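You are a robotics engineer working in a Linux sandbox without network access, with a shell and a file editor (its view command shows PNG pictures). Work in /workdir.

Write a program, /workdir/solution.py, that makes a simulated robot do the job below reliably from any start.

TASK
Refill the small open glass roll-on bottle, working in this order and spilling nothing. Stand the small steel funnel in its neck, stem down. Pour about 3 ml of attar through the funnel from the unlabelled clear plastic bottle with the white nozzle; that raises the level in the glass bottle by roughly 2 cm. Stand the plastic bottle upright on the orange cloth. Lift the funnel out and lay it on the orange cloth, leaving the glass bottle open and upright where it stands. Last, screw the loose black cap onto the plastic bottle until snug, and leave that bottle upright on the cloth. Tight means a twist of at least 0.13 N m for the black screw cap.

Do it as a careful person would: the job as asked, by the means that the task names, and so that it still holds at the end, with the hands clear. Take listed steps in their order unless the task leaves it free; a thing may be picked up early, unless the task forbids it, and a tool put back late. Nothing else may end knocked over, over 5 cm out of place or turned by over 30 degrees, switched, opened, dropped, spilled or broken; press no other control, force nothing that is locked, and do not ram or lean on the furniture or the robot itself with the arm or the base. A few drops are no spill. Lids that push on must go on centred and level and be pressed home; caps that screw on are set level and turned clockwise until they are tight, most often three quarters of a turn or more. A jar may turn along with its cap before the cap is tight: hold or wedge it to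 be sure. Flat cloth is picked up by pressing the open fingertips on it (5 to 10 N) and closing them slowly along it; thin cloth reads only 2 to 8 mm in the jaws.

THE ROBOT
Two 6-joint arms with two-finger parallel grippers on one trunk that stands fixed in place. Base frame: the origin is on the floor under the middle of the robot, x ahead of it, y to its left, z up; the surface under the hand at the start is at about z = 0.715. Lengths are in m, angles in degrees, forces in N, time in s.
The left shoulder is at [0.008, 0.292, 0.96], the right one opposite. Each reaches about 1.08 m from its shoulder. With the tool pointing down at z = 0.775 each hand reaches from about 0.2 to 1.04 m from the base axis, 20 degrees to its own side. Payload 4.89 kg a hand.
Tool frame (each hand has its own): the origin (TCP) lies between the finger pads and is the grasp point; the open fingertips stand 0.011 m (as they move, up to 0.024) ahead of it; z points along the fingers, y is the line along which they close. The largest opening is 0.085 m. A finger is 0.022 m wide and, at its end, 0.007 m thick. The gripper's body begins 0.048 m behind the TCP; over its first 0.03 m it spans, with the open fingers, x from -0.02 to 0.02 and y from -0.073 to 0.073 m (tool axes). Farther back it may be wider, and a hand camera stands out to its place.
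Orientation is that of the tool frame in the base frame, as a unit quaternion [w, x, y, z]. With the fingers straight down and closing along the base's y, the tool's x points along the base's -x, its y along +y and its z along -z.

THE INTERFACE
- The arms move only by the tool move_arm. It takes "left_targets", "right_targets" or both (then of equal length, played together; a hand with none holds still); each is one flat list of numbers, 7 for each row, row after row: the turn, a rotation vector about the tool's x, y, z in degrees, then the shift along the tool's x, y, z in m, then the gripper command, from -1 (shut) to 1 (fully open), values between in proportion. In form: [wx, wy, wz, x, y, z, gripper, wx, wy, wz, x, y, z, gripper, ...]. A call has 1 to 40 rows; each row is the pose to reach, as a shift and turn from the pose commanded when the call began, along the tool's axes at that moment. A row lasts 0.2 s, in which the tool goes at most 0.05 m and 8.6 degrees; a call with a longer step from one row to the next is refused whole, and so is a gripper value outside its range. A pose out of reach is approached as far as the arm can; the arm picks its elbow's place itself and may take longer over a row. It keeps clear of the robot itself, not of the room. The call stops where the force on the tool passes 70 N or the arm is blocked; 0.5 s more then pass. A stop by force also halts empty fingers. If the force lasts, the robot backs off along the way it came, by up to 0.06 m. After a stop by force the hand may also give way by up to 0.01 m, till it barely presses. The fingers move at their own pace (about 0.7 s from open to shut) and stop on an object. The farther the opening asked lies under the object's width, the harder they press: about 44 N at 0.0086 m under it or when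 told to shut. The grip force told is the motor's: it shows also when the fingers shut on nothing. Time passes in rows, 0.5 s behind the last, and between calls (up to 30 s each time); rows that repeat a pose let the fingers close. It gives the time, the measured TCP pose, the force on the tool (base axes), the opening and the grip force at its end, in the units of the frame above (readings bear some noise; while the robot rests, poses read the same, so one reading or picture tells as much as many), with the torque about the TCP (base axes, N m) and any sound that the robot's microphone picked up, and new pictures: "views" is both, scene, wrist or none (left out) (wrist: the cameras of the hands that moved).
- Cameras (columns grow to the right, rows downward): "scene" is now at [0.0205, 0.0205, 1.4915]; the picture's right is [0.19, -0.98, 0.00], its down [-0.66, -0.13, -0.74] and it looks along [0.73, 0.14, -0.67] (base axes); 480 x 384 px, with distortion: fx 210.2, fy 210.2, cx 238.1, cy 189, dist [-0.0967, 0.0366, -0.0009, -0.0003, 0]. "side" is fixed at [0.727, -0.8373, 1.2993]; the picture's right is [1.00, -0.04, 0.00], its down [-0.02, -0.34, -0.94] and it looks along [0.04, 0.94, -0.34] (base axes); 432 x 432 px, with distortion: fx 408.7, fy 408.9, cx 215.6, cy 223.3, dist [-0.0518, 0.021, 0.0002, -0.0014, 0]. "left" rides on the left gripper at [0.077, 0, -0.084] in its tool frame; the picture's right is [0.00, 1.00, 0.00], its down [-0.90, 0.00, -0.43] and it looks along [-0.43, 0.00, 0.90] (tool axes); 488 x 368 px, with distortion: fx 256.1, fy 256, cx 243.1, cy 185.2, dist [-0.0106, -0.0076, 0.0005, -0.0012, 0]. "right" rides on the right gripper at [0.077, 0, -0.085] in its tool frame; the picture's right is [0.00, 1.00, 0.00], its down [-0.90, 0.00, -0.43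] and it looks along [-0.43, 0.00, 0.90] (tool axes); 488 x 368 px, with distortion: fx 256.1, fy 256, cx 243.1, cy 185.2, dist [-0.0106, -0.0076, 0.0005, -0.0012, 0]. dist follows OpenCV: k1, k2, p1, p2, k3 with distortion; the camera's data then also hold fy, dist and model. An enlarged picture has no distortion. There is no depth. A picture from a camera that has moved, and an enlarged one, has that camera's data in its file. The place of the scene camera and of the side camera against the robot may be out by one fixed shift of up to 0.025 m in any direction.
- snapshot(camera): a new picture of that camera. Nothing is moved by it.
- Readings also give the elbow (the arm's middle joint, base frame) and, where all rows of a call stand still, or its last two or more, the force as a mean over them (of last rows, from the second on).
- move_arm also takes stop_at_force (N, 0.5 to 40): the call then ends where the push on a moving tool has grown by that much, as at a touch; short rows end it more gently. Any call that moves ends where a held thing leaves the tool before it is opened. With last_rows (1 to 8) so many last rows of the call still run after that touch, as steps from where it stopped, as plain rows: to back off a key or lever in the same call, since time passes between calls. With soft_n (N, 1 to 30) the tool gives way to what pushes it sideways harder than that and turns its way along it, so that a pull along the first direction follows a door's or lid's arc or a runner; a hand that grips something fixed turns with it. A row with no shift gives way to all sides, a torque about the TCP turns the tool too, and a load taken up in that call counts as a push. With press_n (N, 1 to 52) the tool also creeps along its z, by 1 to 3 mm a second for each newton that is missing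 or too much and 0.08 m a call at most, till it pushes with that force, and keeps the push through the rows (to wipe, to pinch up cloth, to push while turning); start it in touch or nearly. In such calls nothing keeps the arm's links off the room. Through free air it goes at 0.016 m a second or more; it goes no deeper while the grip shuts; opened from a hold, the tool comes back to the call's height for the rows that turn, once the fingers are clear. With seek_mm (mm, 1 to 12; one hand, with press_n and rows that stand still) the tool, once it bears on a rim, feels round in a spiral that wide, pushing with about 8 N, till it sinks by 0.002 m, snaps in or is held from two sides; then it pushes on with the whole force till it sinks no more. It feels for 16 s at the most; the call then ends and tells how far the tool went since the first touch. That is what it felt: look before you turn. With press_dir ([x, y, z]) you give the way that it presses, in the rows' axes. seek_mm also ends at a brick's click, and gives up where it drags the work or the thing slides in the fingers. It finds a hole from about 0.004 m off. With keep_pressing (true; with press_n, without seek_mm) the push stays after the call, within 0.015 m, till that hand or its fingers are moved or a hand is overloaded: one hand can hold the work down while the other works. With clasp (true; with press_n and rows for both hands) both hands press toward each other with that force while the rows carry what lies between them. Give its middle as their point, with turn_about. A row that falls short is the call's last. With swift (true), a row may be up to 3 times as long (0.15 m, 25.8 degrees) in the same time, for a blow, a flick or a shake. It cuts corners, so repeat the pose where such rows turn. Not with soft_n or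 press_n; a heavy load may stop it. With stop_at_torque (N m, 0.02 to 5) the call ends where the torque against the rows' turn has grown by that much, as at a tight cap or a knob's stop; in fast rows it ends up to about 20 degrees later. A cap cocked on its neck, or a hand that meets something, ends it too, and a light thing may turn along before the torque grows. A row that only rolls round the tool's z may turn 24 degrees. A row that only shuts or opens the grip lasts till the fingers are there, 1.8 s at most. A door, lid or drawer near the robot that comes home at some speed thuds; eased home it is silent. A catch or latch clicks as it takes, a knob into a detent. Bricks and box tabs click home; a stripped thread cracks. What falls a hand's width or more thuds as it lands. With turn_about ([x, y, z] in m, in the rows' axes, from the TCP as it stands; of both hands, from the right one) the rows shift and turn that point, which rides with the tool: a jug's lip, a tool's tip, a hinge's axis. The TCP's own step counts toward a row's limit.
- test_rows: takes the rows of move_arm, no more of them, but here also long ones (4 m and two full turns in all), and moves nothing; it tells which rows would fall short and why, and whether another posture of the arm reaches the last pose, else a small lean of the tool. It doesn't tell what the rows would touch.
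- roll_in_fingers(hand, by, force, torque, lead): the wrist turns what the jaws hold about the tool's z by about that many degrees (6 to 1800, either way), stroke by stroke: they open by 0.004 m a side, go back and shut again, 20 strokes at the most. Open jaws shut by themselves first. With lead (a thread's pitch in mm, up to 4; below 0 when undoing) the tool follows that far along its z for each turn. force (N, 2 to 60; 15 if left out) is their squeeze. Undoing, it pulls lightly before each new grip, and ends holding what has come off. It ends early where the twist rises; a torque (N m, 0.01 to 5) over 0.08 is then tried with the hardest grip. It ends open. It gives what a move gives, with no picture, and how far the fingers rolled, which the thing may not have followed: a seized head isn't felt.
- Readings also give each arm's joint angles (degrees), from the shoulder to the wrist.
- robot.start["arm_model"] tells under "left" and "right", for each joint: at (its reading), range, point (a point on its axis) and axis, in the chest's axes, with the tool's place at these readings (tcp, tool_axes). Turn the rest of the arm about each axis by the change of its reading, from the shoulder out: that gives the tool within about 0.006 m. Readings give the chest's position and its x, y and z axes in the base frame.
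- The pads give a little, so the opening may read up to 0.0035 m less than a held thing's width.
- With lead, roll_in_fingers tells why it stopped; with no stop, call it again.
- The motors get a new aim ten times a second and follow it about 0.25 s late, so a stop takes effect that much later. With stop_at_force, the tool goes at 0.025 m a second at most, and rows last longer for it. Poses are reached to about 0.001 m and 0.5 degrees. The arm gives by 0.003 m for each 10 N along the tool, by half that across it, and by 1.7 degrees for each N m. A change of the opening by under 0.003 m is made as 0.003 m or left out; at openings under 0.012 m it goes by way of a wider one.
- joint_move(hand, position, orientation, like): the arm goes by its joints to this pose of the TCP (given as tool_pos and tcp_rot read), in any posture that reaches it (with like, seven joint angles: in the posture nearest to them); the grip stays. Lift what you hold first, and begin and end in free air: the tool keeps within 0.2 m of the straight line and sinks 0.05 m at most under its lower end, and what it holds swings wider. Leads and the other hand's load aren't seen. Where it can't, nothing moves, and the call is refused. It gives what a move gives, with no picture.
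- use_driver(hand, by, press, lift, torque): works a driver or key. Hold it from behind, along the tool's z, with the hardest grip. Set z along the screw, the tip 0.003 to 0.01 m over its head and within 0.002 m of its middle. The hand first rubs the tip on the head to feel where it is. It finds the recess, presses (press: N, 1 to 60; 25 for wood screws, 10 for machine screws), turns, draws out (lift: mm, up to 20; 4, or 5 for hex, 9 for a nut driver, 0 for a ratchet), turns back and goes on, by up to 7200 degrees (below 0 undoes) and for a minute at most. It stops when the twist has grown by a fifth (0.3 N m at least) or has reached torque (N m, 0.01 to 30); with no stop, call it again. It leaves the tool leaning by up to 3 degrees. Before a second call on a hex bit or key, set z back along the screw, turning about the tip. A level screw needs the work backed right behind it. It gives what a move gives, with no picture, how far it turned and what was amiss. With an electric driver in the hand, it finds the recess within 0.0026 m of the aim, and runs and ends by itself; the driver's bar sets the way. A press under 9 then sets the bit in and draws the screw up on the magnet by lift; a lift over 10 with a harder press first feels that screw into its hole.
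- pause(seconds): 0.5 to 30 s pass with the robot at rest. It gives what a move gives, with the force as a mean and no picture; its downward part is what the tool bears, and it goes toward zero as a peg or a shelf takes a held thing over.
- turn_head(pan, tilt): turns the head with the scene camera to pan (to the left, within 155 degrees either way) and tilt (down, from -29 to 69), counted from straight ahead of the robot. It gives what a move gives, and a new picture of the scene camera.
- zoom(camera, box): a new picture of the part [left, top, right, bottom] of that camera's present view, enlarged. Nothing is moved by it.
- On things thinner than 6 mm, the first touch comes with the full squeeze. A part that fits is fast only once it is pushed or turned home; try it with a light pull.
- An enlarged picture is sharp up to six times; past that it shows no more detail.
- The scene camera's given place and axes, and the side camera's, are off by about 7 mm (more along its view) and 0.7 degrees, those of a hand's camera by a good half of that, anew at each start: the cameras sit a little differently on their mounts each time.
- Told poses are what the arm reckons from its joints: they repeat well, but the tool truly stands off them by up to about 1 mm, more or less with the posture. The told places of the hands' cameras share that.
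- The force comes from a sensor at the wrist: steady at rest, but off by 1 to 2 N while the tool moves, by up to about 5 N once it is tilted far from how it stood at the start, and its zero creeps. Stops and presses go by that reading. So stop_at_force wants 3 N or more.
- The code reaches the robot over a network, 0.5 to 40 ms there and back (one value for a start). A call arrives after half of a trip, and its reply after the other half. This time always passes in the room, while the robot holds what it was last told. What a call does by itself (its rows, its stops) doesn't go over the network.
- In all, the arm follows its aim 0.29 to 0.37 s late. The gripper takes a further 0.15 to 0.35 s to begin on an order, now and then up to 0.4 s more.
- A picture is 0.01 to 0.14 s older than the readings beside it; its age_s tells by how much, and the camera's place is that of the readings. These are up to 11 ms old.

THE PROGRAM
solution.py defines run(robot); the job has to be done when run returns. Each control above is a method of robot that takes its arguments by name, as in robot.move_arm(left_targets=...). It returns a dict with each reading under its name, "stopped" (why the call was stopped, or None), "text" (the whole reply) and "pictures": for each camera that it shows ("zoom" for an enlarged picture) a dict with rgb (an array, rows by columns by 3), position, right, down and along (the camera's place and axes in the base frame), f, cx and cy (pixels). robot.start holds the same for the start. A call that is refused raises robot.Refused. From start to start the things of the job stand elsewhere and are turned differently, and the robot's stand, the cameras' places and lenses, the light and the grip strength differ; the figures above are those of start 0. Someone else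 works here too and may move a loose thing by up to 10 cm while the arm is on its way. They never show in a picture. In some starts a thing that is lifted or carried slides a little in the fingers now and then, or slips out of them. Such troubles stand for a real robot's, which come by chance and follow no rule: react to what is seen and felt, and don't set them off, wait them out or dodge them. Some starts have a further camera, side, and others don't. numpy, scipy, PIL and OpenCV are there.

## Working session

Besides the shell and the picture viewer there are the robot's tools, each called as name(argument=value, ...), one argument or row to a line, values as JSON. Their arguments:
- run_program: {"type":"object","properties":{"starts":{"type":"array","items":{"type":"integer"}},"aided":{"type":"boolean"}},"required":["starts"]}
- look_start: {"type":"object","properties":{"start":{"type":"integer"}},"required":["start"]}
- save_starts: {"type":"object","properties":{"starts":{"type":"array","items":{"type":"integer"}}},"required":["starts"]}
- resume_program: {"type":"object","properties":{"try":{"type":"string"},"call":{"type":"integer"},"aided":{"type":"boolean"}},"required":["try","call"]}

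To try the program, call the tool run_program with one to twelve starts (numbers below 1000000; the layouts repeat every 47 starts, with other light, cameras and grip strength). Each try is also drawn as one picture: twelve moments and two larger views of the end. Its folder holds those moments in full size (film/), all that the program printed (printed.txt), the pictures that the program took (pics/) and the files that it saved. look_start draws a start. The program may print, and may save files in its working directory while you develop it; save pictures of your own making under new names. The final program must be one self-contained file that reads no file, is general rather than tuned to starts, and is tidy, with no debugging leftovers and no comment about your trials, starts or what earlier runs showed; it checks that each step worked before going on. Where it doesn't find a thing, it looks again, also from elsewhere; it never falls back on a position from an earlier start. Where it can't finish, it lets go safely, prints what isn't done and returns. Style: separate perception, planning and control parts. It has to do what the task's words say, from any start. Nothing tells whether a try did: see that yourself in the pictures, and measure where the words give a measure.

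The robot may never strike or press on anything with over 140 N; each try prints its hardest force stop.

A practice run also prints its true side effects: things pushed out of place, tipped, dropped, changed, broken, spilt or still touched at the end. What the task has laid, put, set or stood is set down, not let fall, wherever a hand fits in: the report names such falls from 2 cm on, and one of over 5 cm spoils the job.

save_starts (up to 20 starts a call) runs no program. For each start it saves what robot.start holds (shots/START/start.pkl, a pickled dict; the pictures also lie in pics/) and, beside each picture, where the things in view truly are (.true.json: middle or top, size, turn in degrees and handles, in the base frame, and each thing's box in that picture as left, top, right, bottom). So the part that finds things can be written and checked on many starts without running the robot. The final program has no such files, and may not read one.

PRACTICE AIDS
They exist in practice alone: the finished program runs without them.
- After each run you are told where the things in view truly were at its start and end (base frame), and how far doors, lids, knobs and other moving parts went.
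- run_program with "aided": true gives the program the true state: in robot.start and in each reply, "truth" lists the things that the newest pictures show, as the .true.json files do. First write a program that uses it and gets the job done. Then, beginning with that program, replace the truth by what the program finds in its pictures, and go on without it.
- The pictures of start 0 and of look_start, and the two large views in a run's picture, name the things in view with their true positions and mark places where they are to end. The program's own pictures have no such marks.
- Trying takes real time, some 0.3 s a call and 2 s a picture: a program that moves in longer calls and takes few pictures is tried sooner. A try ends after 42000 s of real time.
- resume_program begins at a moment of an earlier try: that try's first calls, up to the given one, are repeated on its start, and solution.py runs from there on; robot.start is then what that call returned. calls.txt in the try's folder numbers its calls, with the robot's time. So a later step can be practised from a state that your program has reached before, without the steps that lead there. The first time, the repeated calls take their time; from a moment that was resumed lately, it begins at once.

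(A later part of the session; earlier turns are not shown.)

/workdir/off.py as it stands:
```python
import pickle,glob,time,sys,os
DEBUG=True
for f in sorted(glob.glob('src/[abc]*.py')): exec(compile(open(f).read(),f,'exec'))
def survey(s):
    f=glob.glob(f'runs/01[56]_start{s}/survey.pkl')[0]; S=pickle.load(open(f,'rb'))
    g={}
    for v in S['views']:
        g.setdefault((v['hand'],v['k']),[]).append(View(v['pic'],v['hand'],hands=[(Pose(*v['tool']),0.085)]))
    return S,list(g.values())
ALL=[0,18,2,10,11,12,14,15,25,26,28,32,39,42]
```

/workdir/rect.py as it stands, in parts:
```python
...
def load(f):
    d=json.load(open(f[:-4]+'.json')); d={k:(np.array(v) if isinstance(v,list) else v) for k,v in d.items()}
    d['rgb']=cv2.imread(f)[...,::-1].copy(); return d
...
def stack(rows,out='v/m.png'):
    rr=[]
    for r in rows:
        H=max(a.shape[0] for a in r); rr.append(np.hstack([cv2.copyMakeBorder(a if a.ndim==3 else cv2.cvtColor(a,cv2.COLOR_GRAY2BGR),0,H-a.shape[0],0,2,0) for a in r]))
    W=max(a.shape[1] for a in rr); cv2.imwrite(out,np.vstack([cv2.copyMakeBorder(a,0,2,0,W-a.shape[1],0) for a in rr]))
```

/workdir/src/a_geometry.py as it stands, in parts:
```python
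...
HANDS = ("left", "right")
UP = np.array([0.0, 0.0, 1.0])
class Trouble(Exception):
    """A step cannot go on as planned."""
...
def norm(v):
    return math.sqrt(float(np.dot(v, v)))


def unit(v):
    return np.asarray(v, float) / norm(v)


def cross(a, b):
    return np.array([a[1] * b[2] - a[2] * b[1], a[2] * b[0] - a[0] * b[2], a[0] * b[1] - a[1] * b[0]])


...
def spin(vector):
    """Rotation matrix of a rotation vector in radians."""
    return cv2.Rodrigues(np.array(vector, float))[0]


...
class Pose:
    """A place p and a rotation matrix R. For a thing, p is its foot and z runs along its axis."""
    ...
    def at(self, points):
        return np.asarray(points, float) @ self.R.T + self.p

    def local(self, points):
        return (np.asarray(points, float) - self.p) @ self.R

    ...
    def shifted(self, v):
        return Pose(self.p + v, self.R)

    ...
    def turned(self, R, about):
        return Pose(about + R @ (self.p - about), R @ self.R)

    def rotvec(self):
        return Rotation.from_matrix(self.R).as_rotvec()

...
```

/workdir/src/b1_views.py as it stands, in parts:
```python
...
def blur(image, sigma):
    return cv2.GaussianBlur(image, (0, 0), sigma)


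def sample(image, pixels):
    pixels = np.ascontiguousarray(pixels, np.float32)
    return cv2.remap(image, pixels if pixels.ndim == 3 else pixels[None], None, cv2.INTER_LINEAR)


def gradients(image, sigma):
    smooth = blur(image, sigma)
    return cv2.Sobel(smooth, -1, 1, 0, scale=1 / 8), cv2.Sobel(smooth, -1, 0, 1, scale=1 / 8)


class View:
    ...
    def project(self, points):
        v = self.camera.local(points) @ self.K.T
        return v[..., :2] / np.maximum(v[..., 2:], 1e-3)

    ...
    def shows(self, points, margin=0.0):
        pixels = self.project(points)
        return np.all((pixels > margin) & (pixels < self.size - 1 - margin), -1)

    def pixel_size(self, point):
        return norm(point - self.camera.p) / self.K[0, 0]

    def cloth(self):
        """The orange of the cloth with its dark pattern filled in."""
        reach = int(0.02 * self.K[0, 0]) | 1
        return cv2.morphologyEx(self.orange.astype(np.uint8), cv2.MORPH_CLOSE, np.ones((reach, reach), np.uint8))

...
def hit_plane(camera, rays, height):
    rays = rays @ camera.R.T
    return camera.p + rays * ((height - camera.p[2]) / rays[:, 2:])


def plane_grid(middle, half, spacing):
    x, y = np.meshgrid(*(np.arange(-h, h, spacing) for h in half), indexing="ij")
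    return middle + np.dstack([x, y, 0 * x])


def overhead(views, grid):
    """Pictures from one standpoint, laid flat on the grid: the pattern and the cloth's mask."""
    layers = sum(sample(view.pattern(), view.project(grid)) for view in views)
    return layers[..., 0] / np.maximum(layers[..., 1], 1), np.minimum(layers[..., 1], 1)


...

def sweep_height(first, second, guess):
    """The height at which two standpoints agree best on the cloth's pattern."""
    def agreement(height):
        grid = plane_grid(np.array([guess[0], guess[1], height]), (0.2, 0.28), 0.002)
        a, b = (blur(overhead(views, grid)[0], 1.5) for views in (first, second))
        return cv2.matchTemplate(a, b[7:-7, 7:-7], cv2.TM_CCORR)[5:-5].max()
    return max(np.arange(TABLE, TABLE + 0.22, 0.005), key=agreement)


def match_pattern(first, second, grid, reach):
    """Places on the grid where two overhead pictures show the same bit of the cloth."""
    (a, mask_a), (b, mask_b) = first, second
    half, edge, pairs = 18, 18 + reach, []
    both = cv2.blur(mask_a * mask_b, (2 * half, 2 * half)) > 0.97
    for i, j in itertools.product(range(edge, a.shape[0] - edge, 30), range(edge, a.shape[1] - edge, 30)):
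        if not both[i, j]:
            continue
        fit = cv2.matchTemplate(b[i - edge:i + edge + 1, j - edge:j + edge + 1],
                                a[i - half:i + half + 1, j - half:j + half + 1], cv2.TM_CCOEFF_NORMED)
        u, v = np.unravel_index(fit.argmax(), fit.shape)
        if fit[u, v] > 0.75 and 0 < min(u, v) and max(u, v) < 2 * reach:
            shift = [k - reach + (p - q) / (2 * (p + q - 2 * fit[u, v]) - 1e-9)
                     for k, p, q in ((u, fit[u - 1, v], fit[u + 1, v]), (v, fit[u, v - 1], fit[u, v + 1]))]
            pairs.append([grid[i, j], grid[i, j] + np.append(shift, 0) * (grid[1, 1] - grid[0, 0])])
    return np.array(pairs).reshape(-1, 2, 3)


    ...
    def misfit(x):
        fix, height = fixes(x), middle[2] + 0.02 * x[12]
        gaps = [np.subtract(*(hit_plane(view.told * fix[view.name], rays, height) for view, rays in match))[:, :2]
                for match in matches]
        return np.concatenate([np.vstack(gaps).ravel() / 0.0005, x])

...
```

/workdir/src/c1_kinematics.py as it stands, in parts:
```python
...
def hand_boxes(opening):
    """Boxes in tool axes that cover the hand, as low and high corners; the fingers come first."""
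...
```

View /workdir/v/m.png

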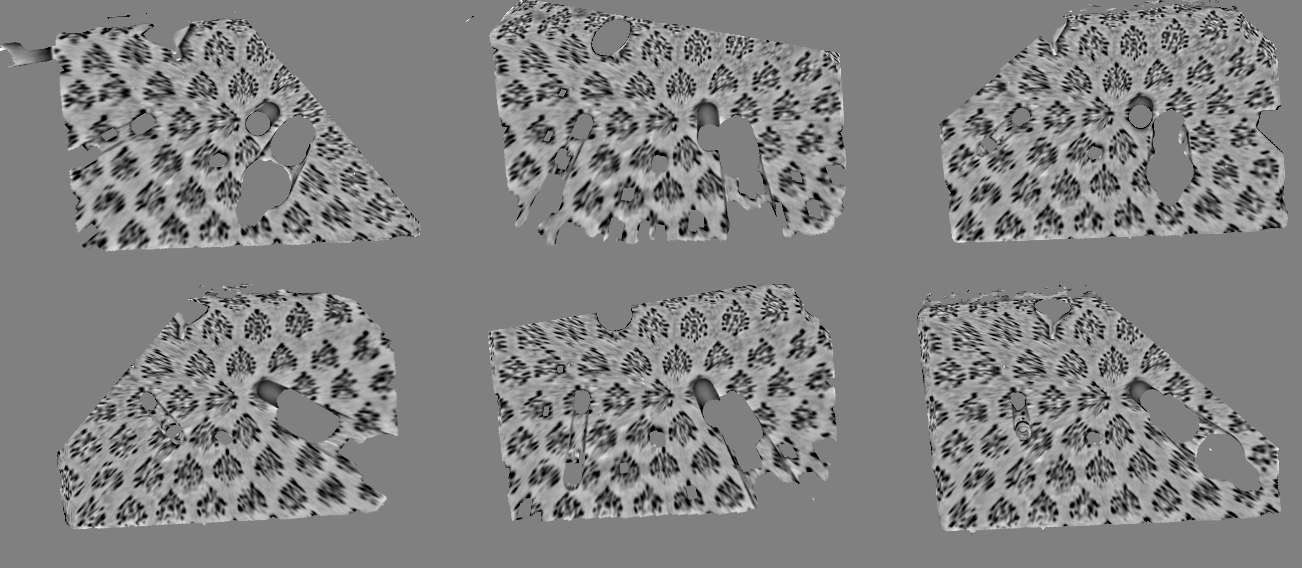

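```bash
cd /workdir && python - <<'E'
s=open('src/b1_views.py').read()
a=s.index('def sweep_height'); b=s.index('def match_pattern')
s=s[:a]+'''def match_spots(first, second, grid):
    """Pairs of places on the grid, however far apart, whose surroundings look alike in two overhead pictures."""
    finder = cv2.SIFT_create(1500)
    (spots_a, looks_a), (spots_b, looks_b) = (
        finder.detectAndCompute(np.clip(128 + 50 * pattern, 0, 255).astype(np.uint8), (mask > 0.9).astype(np.uint8))
        for pattern, mask in (first, second))
    if min(len(spots_a), len(spots_b)) < 2:
        return np.zeros((0, 2, 3))
    pixels = [(spots_a[m.queryIdx].pt, spots_b[m.trainIdx].pt)
              for m, n in cv2.BFMatcher().knnMatch(looks_a, looks_b, 2) if m.distance < 0.7 * n.distance]
    pixels = np.reshape(pixels, (-1, 2, 2))
    return grid[0, 0] + np.dstack([pixels[..., 1], pixels[..., 0], 0 * pixels[..., 0]]) * (grid[1, 1] - grid[0, 0])


'''+s[b:]
a=s.index('def match_pattern'); 
s=s[:a]+'''def match_patches(first, second, grid):
    """Pairs of nearby places on the grid where two overhead pictures show exactly the same bit of cloth."""
    (a, mask_a), (b, mask_b) = first, second
    half, reach, pairs = 16, 5, []
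    edge = half + reach
    both = cv2.blur(mask_a * mask_b, (2 * half, 2 * half)) > 0.95
    for i, j in itertools.product(range(edge, a.shape[0] - edge, 24), range(edge, a.shape[1] - edge, 24)):
        if not both[i, j]:
            continue
        fit = cv2.matchTemplate(b[i - edge:i + edge + 1, j - edge:j + edge + 1],
                                a[i - half:i + half + 1, j - half:j + half + 1], cv2.TM_CCOEFF_NORMED)
        u, v = np.unravel_index(fit.argmax(), fit.shape)
        if fit[u, v] > 0.75 and 0 < min(u, v) and max(u, v) < 2 * reach:
            shift = [k - reach + (p - q) / (2 * (p + q - 2 * fit[u, v]) - 1e-9)
                     for k, p, q in ((u, fit[u - 1, v], fit[u + 1, v]), (v, fit[u, v - 1], fit[u, v + 1]))]
            pairs.append([grid[i, j], grid[i, j] + np.append(shift, 0) * (grid[1, 1] - grid[0, 0])])
    return np.reshape(pairs, (-1, 2, 3))


def calibrate(standpoints, guess):
    """Make all standpoints agree on the cloth's pattern.

    Corrects the views, and gives each hand camera's correction and points all over the cloth's flat top.
    """
    def fixes(x):
        return {hand: Pose(0.004 * v[:3], spin(0.007 * v[3:])) for hand, v in zip(HANDS, x[:12].reshape(2, 6))}

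    def places(x):
        fix, height = fixes(x), guess[2] + 0.05 * x[12]
        return np.hstack([[hit_plane(view.told * fix[view.name], rays, height) for view, rays in match]
                          for match in matches])

    def gaps(x):
        return np.subtract(*places(x))[:, :2]

    x = np.zeros(13)
    for matcher, spacing, scales in ((match_spots, 0.001, (0.008, 0.002, 0.001)), (match_patches, 0.0007, (0.0005,))):
        grid = plane_grid(guess + 0.05 * x[12] * UP, (0.2, 0.28), spacing)
        flats = [(views[0], overhead(views, grid)) for views in standpoints]
        matches = []
        for (a, first), (b, second) in itertools.combinations(flats, 2):
            pairs = matcher(first, second, grid)
            matches.append([(a, a.camera.local(pairs[:, 0])), (b, b.camera.local(pairs[:, 1]))])
        if matcher is match_spots:
            x = max((np.append(x[:12], level) for level in np.arange(-2.0, 2.1, 0.1)),
                    key=lambda x: np.exp(-(gaps(x) ** 2).sum(1) / 0.015 ** 2).sum())
        for scale in scales:
            x = least_squares(lambda x: np.append(gaps(x) / scale, x), x, loss="cauchy").x
        agreed = np.linalg.norm(gaps(x), axis=1) < 2.5 * scales[-1]
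        if DEBUG: print(agreed.sum(), '/', len(agreed), 'med', np.median(np.abs(gaps(x)) * 1000).round(2), end='; ')
        if agreed.sum() < 40:
            raise Trouble("the cloth's pattern could not be matched between the pictures")
        for view in itertools.chain(*standpoints):
            view.camera = view.told * fixes(x)[view.name]
    return fixes(x), places(x)[0, agreed]
'''
open('src/b1_views.py','w').write(s)
E
cat > t1.py <<'E'
exec(open('off.py').read())
out={}
for s in ALL:
    S,st=survey(s); t=time.time()
    print(s,end=' ')
    fix,P=calibrate(st,S['C']+[-0.02,0,-0.03]); z=P[0,2]; C=np.array(S['truth']['orange cloth']['top'])
    print('z %.4f'%z,*[f'{np.round(fix[k].p*1000,1)}{np.round(np.degrees(fix[k].rotvec()),2)}' for k in HANDS],((P.min(0)-C)[:2]*1000).round(),((P.max(0)-C)[:2]*1000).round(),'%.1fs'%(time.time()-t))
    out[s]=({k:(v.p,v.R) for k,v in fix.items()},P)
pickle.dump(out,open('cal.pkl','wb'))
E
python t1.py
```

```text
0 5887 / 5896 med 0.36; 0 / 0 med nan; 
numpy/_core/fromnumeric.py:3860: RuntimeWarning: Mean of empty slice.
  return _methods._mean(a, axis=axis, dtype=dtype,
numpy/_core/_methods.py:144: RuntimeWarning: invalid value encountered in scalar divide
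  ret = ret.dtype.type(ret / rcount)
Traceback (most recent call last):
  File "/workdir/t1.py", line 6, in <module>
    fix,P=calibrate(st,S['C']+[-0.02,0,-0.03]); z=P[0,2]; C=np.array(S['truth']['orange cloth']['top'])
          ~~~~~~~~~^^^^^^^^^^^^^^^^^^^^^^^^^^^
  File "src/b1_views.py", line 163, in calibrate
    raise Trouble("the cloth's pattern could not be matched between the pictures")
Trouble: the cloth's pattern could not be matched between the pictures
```

```bash
cd /workdir && python - <<'E'
s=open('src/b1_views.py').read()
s=s.replace('''            x = least_squares(lambda x: np.append(gaps(x) / scale, x), x, loss="cauchy").x
''','''            x = least_squares(misfit, x, args=(scale,), bounds=(-5, 5), max_nfev=15).x
''').replace('''    x = np.zeros(13)
''','''    def misfit(x, scale):
        r = gaps(x) / scale
        return np.append(r / np.sqrt(1 + (r ** 2).sum(1, keepdims=True)), 0.5 * x)

    x = np.zeros(13)
''')
open('src/b1_views.py','w').write(s)
E
python t1.py 2>&1 | tail -20
```

```text
0 5237 / 5896 med 0.4; 1043 / 1772 med 0.42; z 0.8445 [-2.3  3.9  0.7][-0.56 -0.11 -0.2 ] [ 5.6  4.3 -6.5][-0.31 -0.01  0.34] [-128. -195.] [122. 221.] 3.8s
18 6972 / 7114 med 0.33; 1894 / 2694 med 0.33; z 0.8437 [-2.5 -5.8  6.2][-0.08 -0.47  0.11] [ 0.7 -2.3  9.6][-0.33 -0.16 -0.03] [-121. -185.] [116. 195.] 3.9s
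2 5960 / 6708 med 0.45; 1203 / 2066 med 0.49; z 0.8445 [-1.2 -3.   2.8][0.09 0.83 0.33] [-1.4 -1.7  8.5][ 0.01  0.52 -0.17] [-125. -193.] [119. 206.] 3.8s
10 6214 / 6271 med 0.19; 2146 / 2215 med 0.2; z 0.8446 [-0.7 -8.  20. ][ 0.08 -0.18  0.41] [-3.6 -7.  11.3][-0.11  0.44 -0.05] [-116. -168.] [104. 202.] 3.3s
11 5618 / 5754 med 0.39; 1322 / 2094 med 0.39; z 0.8458 [ 0.  -1.9 19.2][-0.18 -0.52 -0.  ] [-1.7 -5.7 13.7][-0.52 -0.01  0.42] [-127. -179.] [109. 192.] 3.9s
12 6914 / 6974 med 0.21; 3039 / 3069 med 0.2; z 0.8445 [-4.7  3.9 -9.6][-0.07  0.34  0.13] [-0.9  3.6 -9.1][ 0.1   0.14 -0.26] [-145. -196.] [122. 221.] 3.4s
14 4938 / 5011 med 0.35; 1584 / 1715 med 0.35; z 0.8436 [ -0.3   2.6 -12.7][-0.51  0.01 -0.35] [ 0.6  0.9 -7.4][-0.22  0.22 -0.37] [-129. -202.] [124. 220.] 3.2s
15 5447 / 5520 med 0.26; 2015 / 2042 med 0.27; z 0.8453 [ 3.3 -9.  10.5][-0.13  0.15 -0.3 ] [ 1.7 -4.7 20. ][-0.01  0.12  0.25] [-132. -178.] [104. 192.] 3.4s
25 5923 / 5956 med 0.19; 1626 / 1645 med 0.17; z 0.8448 [-3.  -5.8 18.5][ 0.17 -0.27  0.43] [ 3.1 -4.9 20. ][-0.62  0.06  0.32] [-119. -178.] [100. 192.] 3.1s
26 7219 / 7272 med 0.14; 2237 / 2251 med 0.13; z 0.8447 [ 1.1 -3.4 10.3][ 0.14  0.17 -0.04] [-0.3 -8.6 11.1][-0.07  0.49  0.2 ] [-120. -172.] [115. 198.] 3.4s
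28 6840 / 6939 med 0.32; 2219 / 3079 med 0.26; z 0.8458 [ -1.2  10.9 -19.8][-0.48  0.13 -0.48] [ -5.4   5.  -20. ][0.1  0.19 0.28] [-148. -205.] [123. 217.] 3.6s
32 5399 / 5958 med 0.44; 1107 / 1692 med 0.41; z 0.8456 [ 8.8 -0.4 20. ][ 0.54 -0.35 -0.13] [-0.4 -9.   9.9][-0.24 -0.01 -0.15] [-131. -186.] [105. 201.] 3.6s
39 6360 / 6443 med 0.25; 2126 / 2150 med 0.23; z 0.8437 [ -2.5 -10.3  20. ][-0.25  0.62 -0.26] [-3.6 -5.  18.8][-0.05  0.09 -0.37] [-130. -186.] [107. 184.] 3.3s
42 5331 / 6395 med 0.53; 1002 / 1703 med 0.49; z 0.8434 [-6.  -4.6  2.2][-0.35  0.67  0.3 ] [ 1.3  0.8 15.9][-0.16 -0.16  0.11] [-134. -179.] [105. 194.] 3.5s
```

```bash
cd /workdir && cat > t2.py <<'E'
exec(open('off.py').read())
import scipy.sparse as sp
cal=pickle.load(open('cal.pkl','rb'))
for s in (2,42,26,0):
    S,st=survey(s); fx,P=cal[s]; z=P[0,2]
    for g in st:
        for v in g: v.camera=v.told*Pose(*fx[v.name])
    grid=plane_grid(np.array([*S['C'][:2],z]),(0.2,0.28),0.0007)
    flats=[overhead(g,grid) for g in st]; M=[]
    for i,j in itertools.combinations(range(6),2):
        p=match_patches(flats[i],flats[j],grid); M.append((i,j,st[i][0].camera.local(p[:,0]),st[j][0].camera.local(p[:,1])))
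    def cams(x): return [g[0].told*Pose(0.004*x[6*(k//3):][:3],spin(0.007*x[6*(k//3):][3:6]))*Pose(0.0005*x[13+6*k:][:3],spin(0.001*x[13+6*k:][3:6])) for k,g in enumerate(st)]
    def pl(x):
        c=cams(x); h=z+0.05*x[12]
        return np.hstack([[hit_plane(c[i],a,h),hit_plane(c[j],b,h)] for i,j,a,b in M]),np.concatenate([np.linalg.norm(hit_plane(c[i],a,h)-c[i].p,axis=1)/np.linalg.norm(a,axis=1) for i,j,a,b in M])
    def res(x):
        p,k=pl(x); r=(p[0]-p[1])[:,:2]/k[:,None]/0.0004
        return np.append(r/np.sqrt(1+(r**2).sum(1,keepdims=True)),0.5*x)
    x=np.zeros(49)
    for k,h in enumerate(HANDS): x[6*k:6*k+3]=fx[h][0]/0.004; x[6*k+3:6*k+6]=Pose(*fx[h]).rotvec()/0.007
    x=least_squares(res,x).x; p,k=pl(x)
    print(s,'med',np.median(np.abs(p[0]-p[1])[:,:2])*1000,'z',z+0.05*x[12],(x[:12].reshape(2,6)*[4,4,4,.4,.4,.4]).round(2).tolist())
    print((x[13:].reshape(6,6)*[.5,.5,.5,.057,.057,.057]).round(2))
    if s==26:
        # height map by triangulation
        c=cams(x); H=[]
        for i,j,a,b in M:
            if len(a)==0 or norm(c[i].p-c[j].p)<0.2: continue
            g0=(hit_plane(c[i],a,z)-hit_plane(c[j],b,z))[:,:2]; g1=(hit_plane(c[i],a,z+.001)-hit_plane(c[j],b,z+.001))[:,:2]-g0
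            H.append(np.column_stack([hit_plane(c[i],a,z)[:,:2]-S['truth']['orange cloth']['top'][:2],-(g0*g1).sum(1)/(g1*g1).sum(1)]))
        H=np.vstack(H)
        for xx in np.arange(-.125,.13,.025): print(' '.join('%5.1f'%np.median(H[m,2]) if (m:=(abs(H[:,0]-xx)<.0125)&(abs(H[:,1]-yy)<.02)).sum()>0 else '     ' for yy in np.arange(-.2,.21,.04)))
E
python t2.py
```

```text
2 med 0.0931735870638821 z 0.8451587202327346 [[2.43, -1.64, -0.89, 0.17, 0.17, -0.16], [-1.53, 1.22, 1.12, 0.03, 0.5, -0.1]]
[[-0.79 -0.08  0.34 -0.06 -0.05  0.  ]
 [ 0.09 -0.08 -0.44 -0.04 -0.02 -0.  ]
 [ 0.74  0.13  0.08  0.1   0.07 -0.  ]
 [-0.88 -0.18  0.19 -0.02  0.06  0.03]
 [-0.02  0.28 -0.09  0.02 -0.01 -0.03]
 [ 0.88 -0.09 -0.08  0.   -0.03  0.  ]]
42 med 0.09157391583096072 z 0.8448362894105897 [[-2.4, -1.07, -5.27, -0.25, -0.16, -0.02], [1.1, 4.5, 6.49, -0.2, -0.13, 0.06]]
[[-0.96 -0.26  0.09 -0.04 -0.04 -0.02]
 [ 0.22  0.01 -0.34 -0.06 -0.01 -0.01]
 [ 0.7   0.23  0.17  0.1   0.05  0.03]
 [-0.57 -0.23 -0.03 -0.03  0.   -0.  ]
 [-0.32  0.26  0.28 -0.03 -0.01  0.01]
 [ 0.91  0.04 -0.15  0.05  0.01 -0.01]]
26 med 0.06913104841247547 z 0.8451798015811072 [[1.7, -0.23, -1.31, 0.12, 0.11, -0.12], [-0.11, -5.44, -0.21, -0.04, 0.52, 0.15]]
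[[ 0.13  0.18 -0.08  0.04 -0.04 -0.  ]
 [ 0.1  -0.12 -0.01 -0.04 -0.04 -0.01]
 [-0.2  -0.06  0.07 -0.    0.08  0.01]
 [ 0.13 -0.13  0.08 -0.07  0.03  0.04]
 [ 0.01  0.01  0.06 -0.01 -0.01 -0.  ]
 [-0.14  0.03 -0.14  0.08 -0.01 -0.04]]
             -0.0   0.2   0.3   0.4   0.4   0.5   0.4   0.3      
        0.6   0.5   0.5   0.4   0.4   0.5   0.4   0.6   0.4      
        0.4   0.5   0.4   0.4   0.4   0.4   0.4   0.5   0.5   0.4
        0.4   0.7   0.4         0.5   0.5   0.4   0.5   0.3   0.5
        0.5   0.3   0.5   0.5   0.6   0.9   0.6   0.5   0.2   0.6
        0.3   0.4   0.4   0.4   0.4               0.6   0.2   0.3
        0.4   0.5   0.5   0.5   0.4   0.4   0.5         0.5   0.2
        0.4   0.4   0.4   0.5   0.4   0.4   0.5               0.7
        0.4   0.4   0.5   0.5   0.4   0.5   0.5   0.1        -1.5
        0.4   0.5   0.4   0.4   0.5   0.5   0.6  -0.5            
        0.5                                                      
0 med 0.08387818445299705 z 0.8444543474896983 [[-1.6, 1.78, 7.06, -0.45, -0.33, -0.15], [5.46, 4.21, -4.95, -0.29, 0.08, 0.23]]
[[-0.48 -0.06  0.37 -0.08 -0.03 -0.02]
 [-0.34 -0.11 -0.42 -0.02 -0.03  0.01]
 [ 0.8   0.2   0.16  0.09  0.05  0.01]
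 [-0.65  0.24 -0.07 -0.01  0.03  0.01]
 [-0.02  0.02  0.14 -0.01  0.01  0.01]
 [ 0.75 -0.2  -0.15  0.02 -0.03 -0.02]]
```

```bash
cd /workdir && python - <<'E'
s=open('src/b1_views.py').read()
a=s.index('def calibrate')
s=s[:a]+'''def small_pose(x, shift, angle):
    return Pose(shift * x[:3], spin(angle * x[3:6]))


def calibrate(standpoints, guess):
    """Make all standpoints agree on the cloth's pattern.

    The unknowns are the cloth's height, each hand camera's seat and the arm's small error at each standpoint.
    Corrects the views, and gives the cameras' corrections and points all over the cloth's flat top.
    """
    def fixes(x):
        return {hand: small_pose(v, 0.004, 0.007) for hand, v in zip(HANDS, x[1:13].reshape(2, 6))}

    def cameras(x):
        fix = fixes(x)
        return [views[0].told * fix[views[0].name] * small_pose(v, 0.0005, 0.001)
                for views, v in zip(standpoints, x[13:].reshape(-1, 6))]

    def places(x):
        """Where both rays of each match meet the cloth, and how far that is from their cameras."""
        poses = cameras(x)
        origins = np.array([pose.p for pose in poses])[seen_from]
        ways = np.einsum("nkij,nkj->nki", np.array([pose.R for pose in poses])[seen_from], rays)
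        lengths = (guess[2] + 0.05 * x[0] - origins[..., 2:]) / ways[..., 2:]
        return origins + lengths * ways, lengths.mean(1)

    def gaps(x):
        points, lengths = places(x)
        return (points[:, 0, :2] - points[:, 1, :2]) / lengths

    def misfit(x, scale):
        r = gaps(x) / scale
        return np.append(r / np.sqrt(1 + (r ** 2).sum(1, keepdims=True)), 0.5 * x)

    x = np.zeros(13 + 6 * len(standpoints))
    for matcher, spacing, scales in ((match_spots, 0.001, (0.025, 0.008, 0.002)), (match_patches, 0.0007, (0.0008,))):
        grid = plane_grid(guess + 0.05 * x[0] * UP, (0.2, 0.28), spacing)
        flats, poses = [overhead(views, grid) for views in standpoints], cameras(x)
        seen_from, rays = [], []
        for both in itertools.combinations(range(len(standpoints)), 2):
            pairs = matcher(flats[both[0]], flats[both[1]], grid)
            for pair in pairs[::1 + len(pairs) // 100]:
                seen_from.append(both)
                rays.append([unit(poses[k].local(point)) for k, point in zip(both, pair)])
        if len(rays) < 60:
            raise Trouble("the cloth's pattern could not be matched between the pictures")
        seen_from, rays = np.array(seen_from), np.array(rays)
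        if matcher is match_spots:
            x = max((np.append(level, x[1:]) for level in np.arange(-2.0, 2.1, 0.1)),
                    key=lambda x: np.exp(-(gaps(x) ** 2).sum(1) / 0.04 ** 2).sum())
        for scale in scales:
            x = least_squares(misfit, x, args=(scale,), max_nfev=12).x
        for views, camera in zip(standpoints, cameras(x)):
            for view in views:
                view.camera = camera
    agreed = np.linalg.norm(gaps(x), axis=1) < 0.002
    if DEBUG: print(agreed.sum(), '/', len(agreed), 'med', np.median(np.abs(gaps(x)) * 360).round(2), end='; ')
    return fixes(x), places(x)[0][agreed, 0]
'''
open('src/b1_views.py','w').write(s)
s=open('t1.py').read()
s=s.replace("for k,v in fix.items()},P)","for k,v in fix.items()},P,[(g[0].camera.p,g[0].camera.R) for g in st])")
open('t1.py','w').write(s)
E
python t1.py 2>&1 | tail -20
```

```text
0 1016 / 1050 med 0.05; z 0.8445 [-1.4  1.9  7. ][-0.44 -0.32 -0.17] [ 5.5  4.3 -4.9][-0.29  0.12  0.23] [-129. -197.] [123. 206.] 2.7s
18 1161 / 1201 med 0.06; z 0.8445 [-2.7 -3.  -2.4][ 0.02 -0.29  0.04] [1.  0.2 1.5][-0.26 -0.09 -0.05] [-129. -195.] [122. 208.] 2.8s
2 1158 / 1187 med 0.06; z 0.8453 [ 2.4 -1.6 -0.9][ 0.18  0.18 -0.17] [-1.7  1.2  1. ][ 0.03  0.55 -0.1 ] [-137. -187.] [115. 216.] 2.6s
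10 1120 / 1149 med 0.05; z 0.8460 [-0.9 -2.8  4.2][ 0.14 -0.21  0.38] [-3.7 -2.3 -5.4][-0.18  0.45 -0.05] [-132. -185.] [120. 202.] 2.8s
11 1055 / 1105 med 0.06; z 0.8463 [-0.3  2.2  2.8][-0.36 -0.37 -0.08] [-1.3 -0.8 -2. ][-0.44  0.14  0.31] [-127. -194.] [108. 192.] 2.6s
12 1175 / 1212 med 0.06; z 0.8454 [-4.5  2.1  0.3][0.09 0.27 0.16] [-0.5  0.9  0.6][ 0.13  0.08 -0.16] [-130. -180.] [122. 206.] 2.6s
14 1021 / 1062 med 0.06; z 0.8447 [ 0.7  0.1 -1.9][-0.43 -0.27 -0.4 ] [ 1.3 -1.6  1.5][-0.26  0.08 -0.32] [-128. -184.] [124. 202.] 2.4s
15 1111 / 1154 med 0.06; z 0.8461 [ 3.5 -4.3 -5.2][-0.08  0.05 -0.26] [ 2.  -0.9  4. ][-0.14  0.05  0.33] [-132. -178.] [120. 208.] 2.6s
25 1048 / 1073 med 0.05; z 0.8454 [-2.8 -0.8 -0.8][ 0.1  -0.31  0.28] [3.6 0.5 1. ][-0.61  0.08  0.2 ] [-136. -194.] [116. 192.] 2.4s
26 1207 / 1240 med 0.06; z 0.8454 [ 1.6  0.1 -1.3][ 0.15  0.15 -0.13] [-0.1 -5.4 -0.1][-0.03  0.54  0.14] [-120. -188.] [115. 198.] 2.5s
28 1178 / 1225 med 0.05; z 0.8459 [-1.   4.9  0.6][-0.45  0.12 -0.48] [-5.3 -0.8  0.7][0.06 0.19 0.32] [-130. -188.] [122. 199.] 2.6s
32 1043 / 1100 med 0.06; z 0.8457 [5.8 2.5 3.6][0.26 0.25 0.23] [-0.6 -5.5 -4. ][-0.15  0.05 -0.11] [-131. -186.] [121. 201.] 2.5s
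39 1152 / 1196 med 0.06; z 0.8450 [-2.3 -3.3  0.7][-0.11  0.43 -0.14] [-3.7  0.5 -1.2][-0.18  0.02 -0.2 ] [-129. -186.] [123. 201.] 2.5s
42 1089 / 1151 med 0.06; z 0.8448 [-2.4 -1.  -5.1][-0.26 -0.16 -0.04] [1.  4.6 6.4][-0.21 -0.11  0.04] [-132. -193.] [120. 193.] 2.6s
```

```bash
cd /workdir
python - <<'E'
exec(open('off.py').read())
import rect as R_
cal=pickle.load(open('cal.pkl','rb'))
# rectified close views of each thing, to write down which edges show
rows=[]
for s,ks in ((26,(0,2,9,11)),):
    S,st=survey(s)
    for g,c in zip(st,cal[s][2]):
        for v in g: v.camera=Pose(*c)
    for name,w,h in (('roll-on bottle',.022,.066),('small steel funnel',.03,.04),('plain plastic bottle',.04,.103),('black screw cap',.025,.026)):
        t=S['truth'][name]; foot=np.array([*t['centre'][:2],0.845]); r=[]
        for g in st:
            v=max(g,key=lambda v:np.minimum(v.project(foot+h/2*UP),v.size-v.project(foot+h/2*UP)).min())
            mid=foot+h/2*UP; d=unit(mid-v.camera.p); e=unit(cross(d,UP)); u=cross(e,d)
            a=np.linspace(-1,1,230); sc=max(w,h*0.62)
            X=mid+sc*(a[None,:,None]*e-a[:,None,None]*u)
            r.append(np.clip(sample(v.rgb,v.project(X)),0,255).astype(np.uint8)[...,::-1])
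        rows.append(r)
R_.stack(rows)
E
```

```text
(no output)
```

View /workdir/v/m.png

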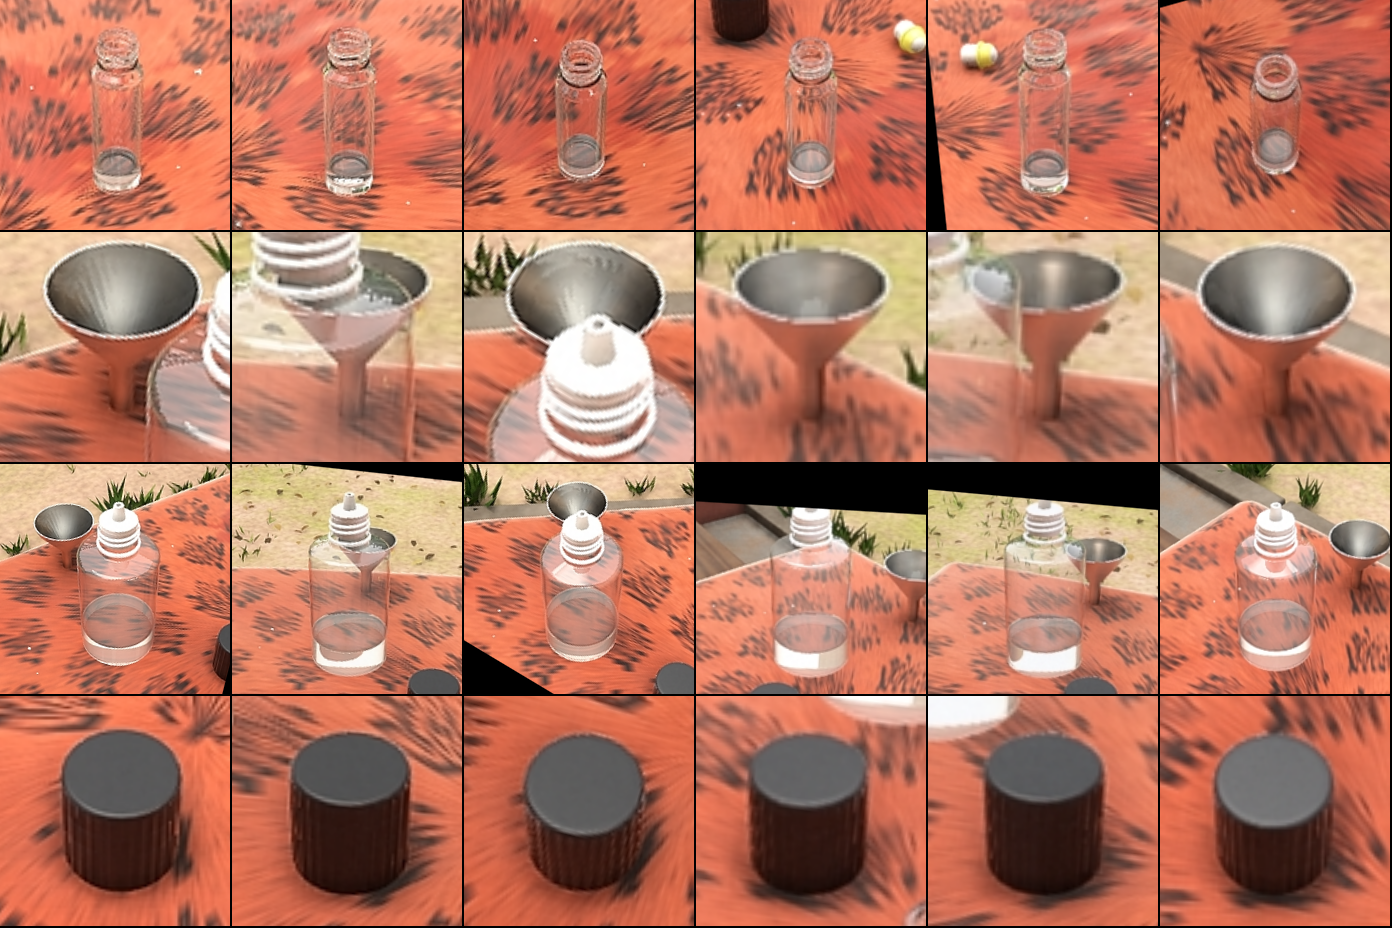

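```bash
cd /workdir && cat > src/b2_shapes.py <<'E'


# ======================================================================================
# Perception: finding round things by their outlines
# ======================================================================================

class Shape:
    """A solid of revolution: its profile and the circles that show on it, as (radius, height) in mm."""

    def __init__(self, name, profile, circles, redness):
        self.name, self.redness = name, redness
        profile, circles = np.array(profile) / 1000, np.array(circles) / 1000
        self.radius, self.height = profile.max(0)
        walls = []
        for low, high in zip(profile, profile[1:]):
            count = round(norm(high - low) / 0.002)
            slope = (high[0] - low[0]) / max(high[1] - low[1], 1e-4)
            walls += [(*(low + (high - low) * (k + 0.5) / count), slope) for k in range(count)]
        self.walls = np.array(walls)
        self.rings = np.array([(r, h, angle) for r, h in circles
                               for angle in np.linspace(0, 2 * math.pi, 8 + int(r / 0.0006), endpoint=False)])
        self.discs = np.vstack([profile, self.walls[:, :2]])
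        around = np.linspace(0, 2 * math.pi, 16, endpoint=False)
        self.surface = np.array([(r * math.cos(a), r * math.sin(a), h)
                                 for r, h in np.vstack([profile, self.walls[1::3, :2]]) for a in around])

    def outline(self, pose, eye):
        """Points on the edges that are seen from the eye, and the edges' directions there."""
        eye = pose.local(eye)
        r, h, slope = self.walls.T
        cosine = (r + slope * (eye[2] - h)) / (math.hypot(eye[0], eye[1]) + 1e-9)
        r, h, slope, cosine = (np.tile(v[np.abs(cosine) < 0.97], 2) for v in (r, h, slope, cosine))
        angle = math.atan2(eye[1], eye[0]) + np.repeat([1, -1], len(r) // 2) * np.arccos(cosine)
        ring_r, ring_h, ring_angle = self.rings.T
        points = np.vstack([np.column_stack([r * np.cos(angle), r * np.sin(angle), h]),
                            np.column_stack([ring_r * np.cos(ring_angle), ring_r * np.sin(ring_angle), ring_h])])
        ways = np.vstack([np.column_stack([slope * np.cos(angle), slope * np.sin(angle), np.ones_like(h)]),
                          np.column_stack([-np.sin(ring_angle), np.cos(ring_angle), 0 * ring_h])])
        seen = ~self.hides(points, eye, -0.0004)
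        return pose.at(points[seen]), ways[seen] @ pose.R.T

    def hides(self, points, eye, margin):
        """Which points lie behind the thing; all is given in its own axes."""
        part = (self.discs[:, 1] - points[:, 2:]) / (eye[2] - points[:, 2:] + 1e-9)
        cut = points[:, None, :2] + part[..., None] * (eye[:2] - points[:, None, :2])
        return ((part > 1e-4) & (part < 1) & (np.linalg.norm(cut, axis=2) < self.discs[:, 0] + margin)).any(1)


GLASS = Shape("glass bottle", [(8.8, 0), (8.8, 51), (6.6, 55), (6.6, 66)], [(8.6, 0), (6.6, 66), (5.2, 66)], 0.1)
FUNNEL = Shape("funnel", [(3.5, 0), (3.5, 16), (19.5, 39), (19.5, 40)], [(19.5, 40), (19.4, 39.9)], 0.5)
PLASTIC = Shape("plastic bottle",
                [(22.7, 0), (22.7, 70), (11.5, 76), (11.5, 78), (10, 79), (10, 94), (3.5, 94), (2.7, 103)],
                [(22.5, 0), (11.5, 77), (10, 94)], 0.2)
CAP = Shape("cap", [(13, 0), (13, 26)], [(13, 0), (13, 26)], 1.0)


def edge_field(view, redness, grain):
    """How clearly, and which way, edges run at each pixel (as doubled angles), with a layer of ones.

    Blue less a share of red is nearly even over the cloth's pattern, so clear things show in it.
    """
    key = (redness, grain)
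    if key not in view.fields:
        layers = view.rgb @ np.array([[-ALPHA, 1], [0, 0], [1, 0]], np.float32)
        gx, gy = gradients(layers, max(0.8, SG * grain))
        power = gx ** 2 + gy ** 2
        weights = (np.array([1, redness]) / (KK * np.median(power[::3, ::3], (0, 1)) + 1e-3)).astype(np.float32)
        field = np.dstack([(gx ** 2 - gy ** 2) @ weights, 2 * gx * gy @ weights]) / (power @ weights + 1)[..., None]
        view.fields[key] = np.dstack([blur(field, grain), np.ones(power.shape[:2], np.float32)])
    return view.fields[key]


def behind_hands(points, view):
    hidden = np.zeros(len(points), bool)
    for pose, opening in view.hands:
        low, high = hand_boxes(opening)[:, :-1]
        start = pose.local(points)[:, None]
        way = pose.local(view.camera.p) - start + 1e-9
        a, b = (low - 0.001 - start) / way, (high + 0.001 - start) / way
        hidden |= (np.maximum(np.minimum(a, b).max(2), 0) < np.minimum(np.maximum(a, b).min(2), 1)).any(1)
    return hidden


def moved(pose, pivot, step):
    """The pose after a step: a shift, then a small turn about the pivot."""
    return pose.turned(spin(step[3:]), pivot).shifted(step[:3])


class Outline:
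    """A thing's outline in some views, ready to be tried at many poses near the given one."""

    def __init__(self, shape, pose, views, tolerance, others=()):
        self.pivot = pose.along(shape.height / 2)
        self.parts, self.count = [], 0
        for view in views:
            if not view.shows(self.pivot, -0.07 / view.pixel_size(self.pivot)):
                continue
            points, ways = shape.outline(pose, view.camera.p)
            hidden = behind_hands(points, view)
            for other_shape, other_pose in others:
                hidden |= other_shape.hides(other_pose.local(points), other_pose.local(view.camera.p), 0.001)
            self.count = max(self.count, len(points))
            points, ways = points[~hidden], ways[~hidden]
            if len(points) < 4:
                continue
            along = view.project(points + 0.001 * ways) - view.project(points)
            doubled = 2 * np.arctan2(along[:, 1], along[:, 0])
            lens = view.K @ view.camera.R.T
            motions = np.vstack([np.broadcast_to(np.eye(3)[:, None], (3, *points.shape)),
                                 np.cross(np.eye(3)[:, None], points - self.pivot)]) @ lens.T
            grain = 2 ** (round(2 * math.log2(max(tolerance / view.pixel_size(self.pivot), 0.7))) / 2)
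            self.parts.append((edge_field(view, shape.redness, grain),
                               ((points - view.camera.p) @ lens.T).astype(np.float32),
                               motions.reshape(6, -1).astype(np.float32),
                               -np.column_stack([np.cos(doubled), np.sin(doubled), 0 * doubled]).astype(np.float32)))

    def scores(self, steps):
        """For each step, how well the pictures' edges bear the outline out: 0 by chance, 1 at best."""
        total, seen = np.zeros((2, len(steps)))
        for field, points, motions, normals in self.parts:
            v = points + (steps.astype(np.float32) @ motions).reshape(len(steps), -1, 3)
            found = sample(field, v[..., :2] / np.maximum(v[..., 2:], 1e-3))
            total += found.reshape(len(steps), -1) @ normals.ravel()
            seen += found[..., 2].sum(1)
        return total / (seen + 0.3 * self.count + 1e-9)


def scan(shape, R, height, middle, half, views, others=(), spacing=0.002):
    """Scores of a thing turned by R, with its foot at that height, all over a patch of the cloth."""
    cell = plane_grid(np.zeros(3), (0.024, 0.024), spacing).reshape(-1, 3) + [spacing / 2, spacing / 2, 0]
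    steps = np.hstack([cell, 0 * cell])
    counts = np.ceil(np.array(half) / 0.024)
    places, scores = [], []
    for i, j in itertools.product(*(np.arange(n) - (n - 1) / 2 for n in counts)):
        pose = Pose([middle[0] + 0.048 * i, middle[1] + 0.048 * j, height], R)
        places.append(pose.p + cell)
        scores.append(Outline(shape, pose, views, TOL * spacing, others).scores(steps))
    return np.vstack(places), np.concatenate(scores)
E
cat >> off.py <<'E'
ALPHA,SG,KK,TOL=0.2,0.6,6,0.5
NAMES={GLASS:'roll-on bottle',FUNNEL:'small steel funnel',PLASTIC:'plain plastic bottle',CAP:'black screw cap'}
def calibrated(s):
    cal=pickle.load(open('cal.pkl','rb')); S,st=survey(s)
    for g,c in zip(st,cal[s][2]):
        for v in g: v.camera=Pose(*c)
    P=cal[s][1]; return S,[v for g in st for v in g],(P.min(0)+P.max(0))/2
E
cat > t3.py <<'E'
exec(open('off.py').read())
exec(' '.join(sys.argv[1:]))
for s in ALL:
    S,views,C=calibrated(s); print('%2d'%s,end=' '); t=time.time()
    for sh in NAMES:
        P,sc=scan(sh,np.eye(3),C[2],C,(0.144,0.216),views); T=np.array(S['truth'][NAMES[sh]]['centre'])
        d=np.linalg.norm(P[:,:2]-T[:2],axis=1)
        print('%s %.2f/%.2f'%(sh.name[:3],sc[d<0.004].max(),sc[d>0.012].max()),end='  ')
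    print('%.1fs'%(time.time()-t))
E
python t3.py
```

```text
 0 gla 0.39/0.09  fun 0.60/0.15  pla 0.44/0.09  cap 0.61/0.21  4.3s
18 gla 0.33/0.11  fun 0.04/0.12  pla 0.41/0.09  cap 0.55/0.19  4.8s
 2 gla 0.35/0.09  fun 0.52/0.12  pla 0.39/0.10  cap 0.53/0.19  5.1s
10 gla 0.40/0.11  fun 0.59/0.13  pla 0.36/0.11  cap 0.51/0.19  5.4s
11 gla 0.40/0.10  fun 0.54/0.12  pla 0.35/0.08  cap 0.57/0.22  5.4s
12 gla 0.33/0.11  fun 0.63/0.14  pla 0.38/0.09  cap 0.57/0.20  5.4s
14 gla 0.35/0.10  fun 0.63/0.15  pla 0.40/0.07  cap 0.60/0.21  5.4s
15 gla 0.25/0.07  fun 0.65/0.14  pla 0.23/0.06  cap 0.52/0.21  5.1s
25 gla 0.32/0.11  fun 0.68/0.14  pla 0.38/0.10  cap 0.56/0.21  3.8s
26 gla 0.39/0.10  fun 0.50/0.16  pla 0.40/0.10  cap 0.56/0.21  5.0s
28 gla 0.35/0.11  fun 0.56/0.14  pla 0.38/0.08  cap 0.55/0.23  5.5s
32 gla 0.35/0.10  fun 0.36/0.17  pla 0.40/0.07  cap 0.55/0.20  5.6s
39 gla 0.33/0.08  fun 0.69/0.14  pla 0.31/0.07  cap 0.61/0.20  5.7s
42 gla 0.39/0.11  fun 0.61/0.15  pla 0.45/0.09  cap 0.55/0.19  5.7s
```

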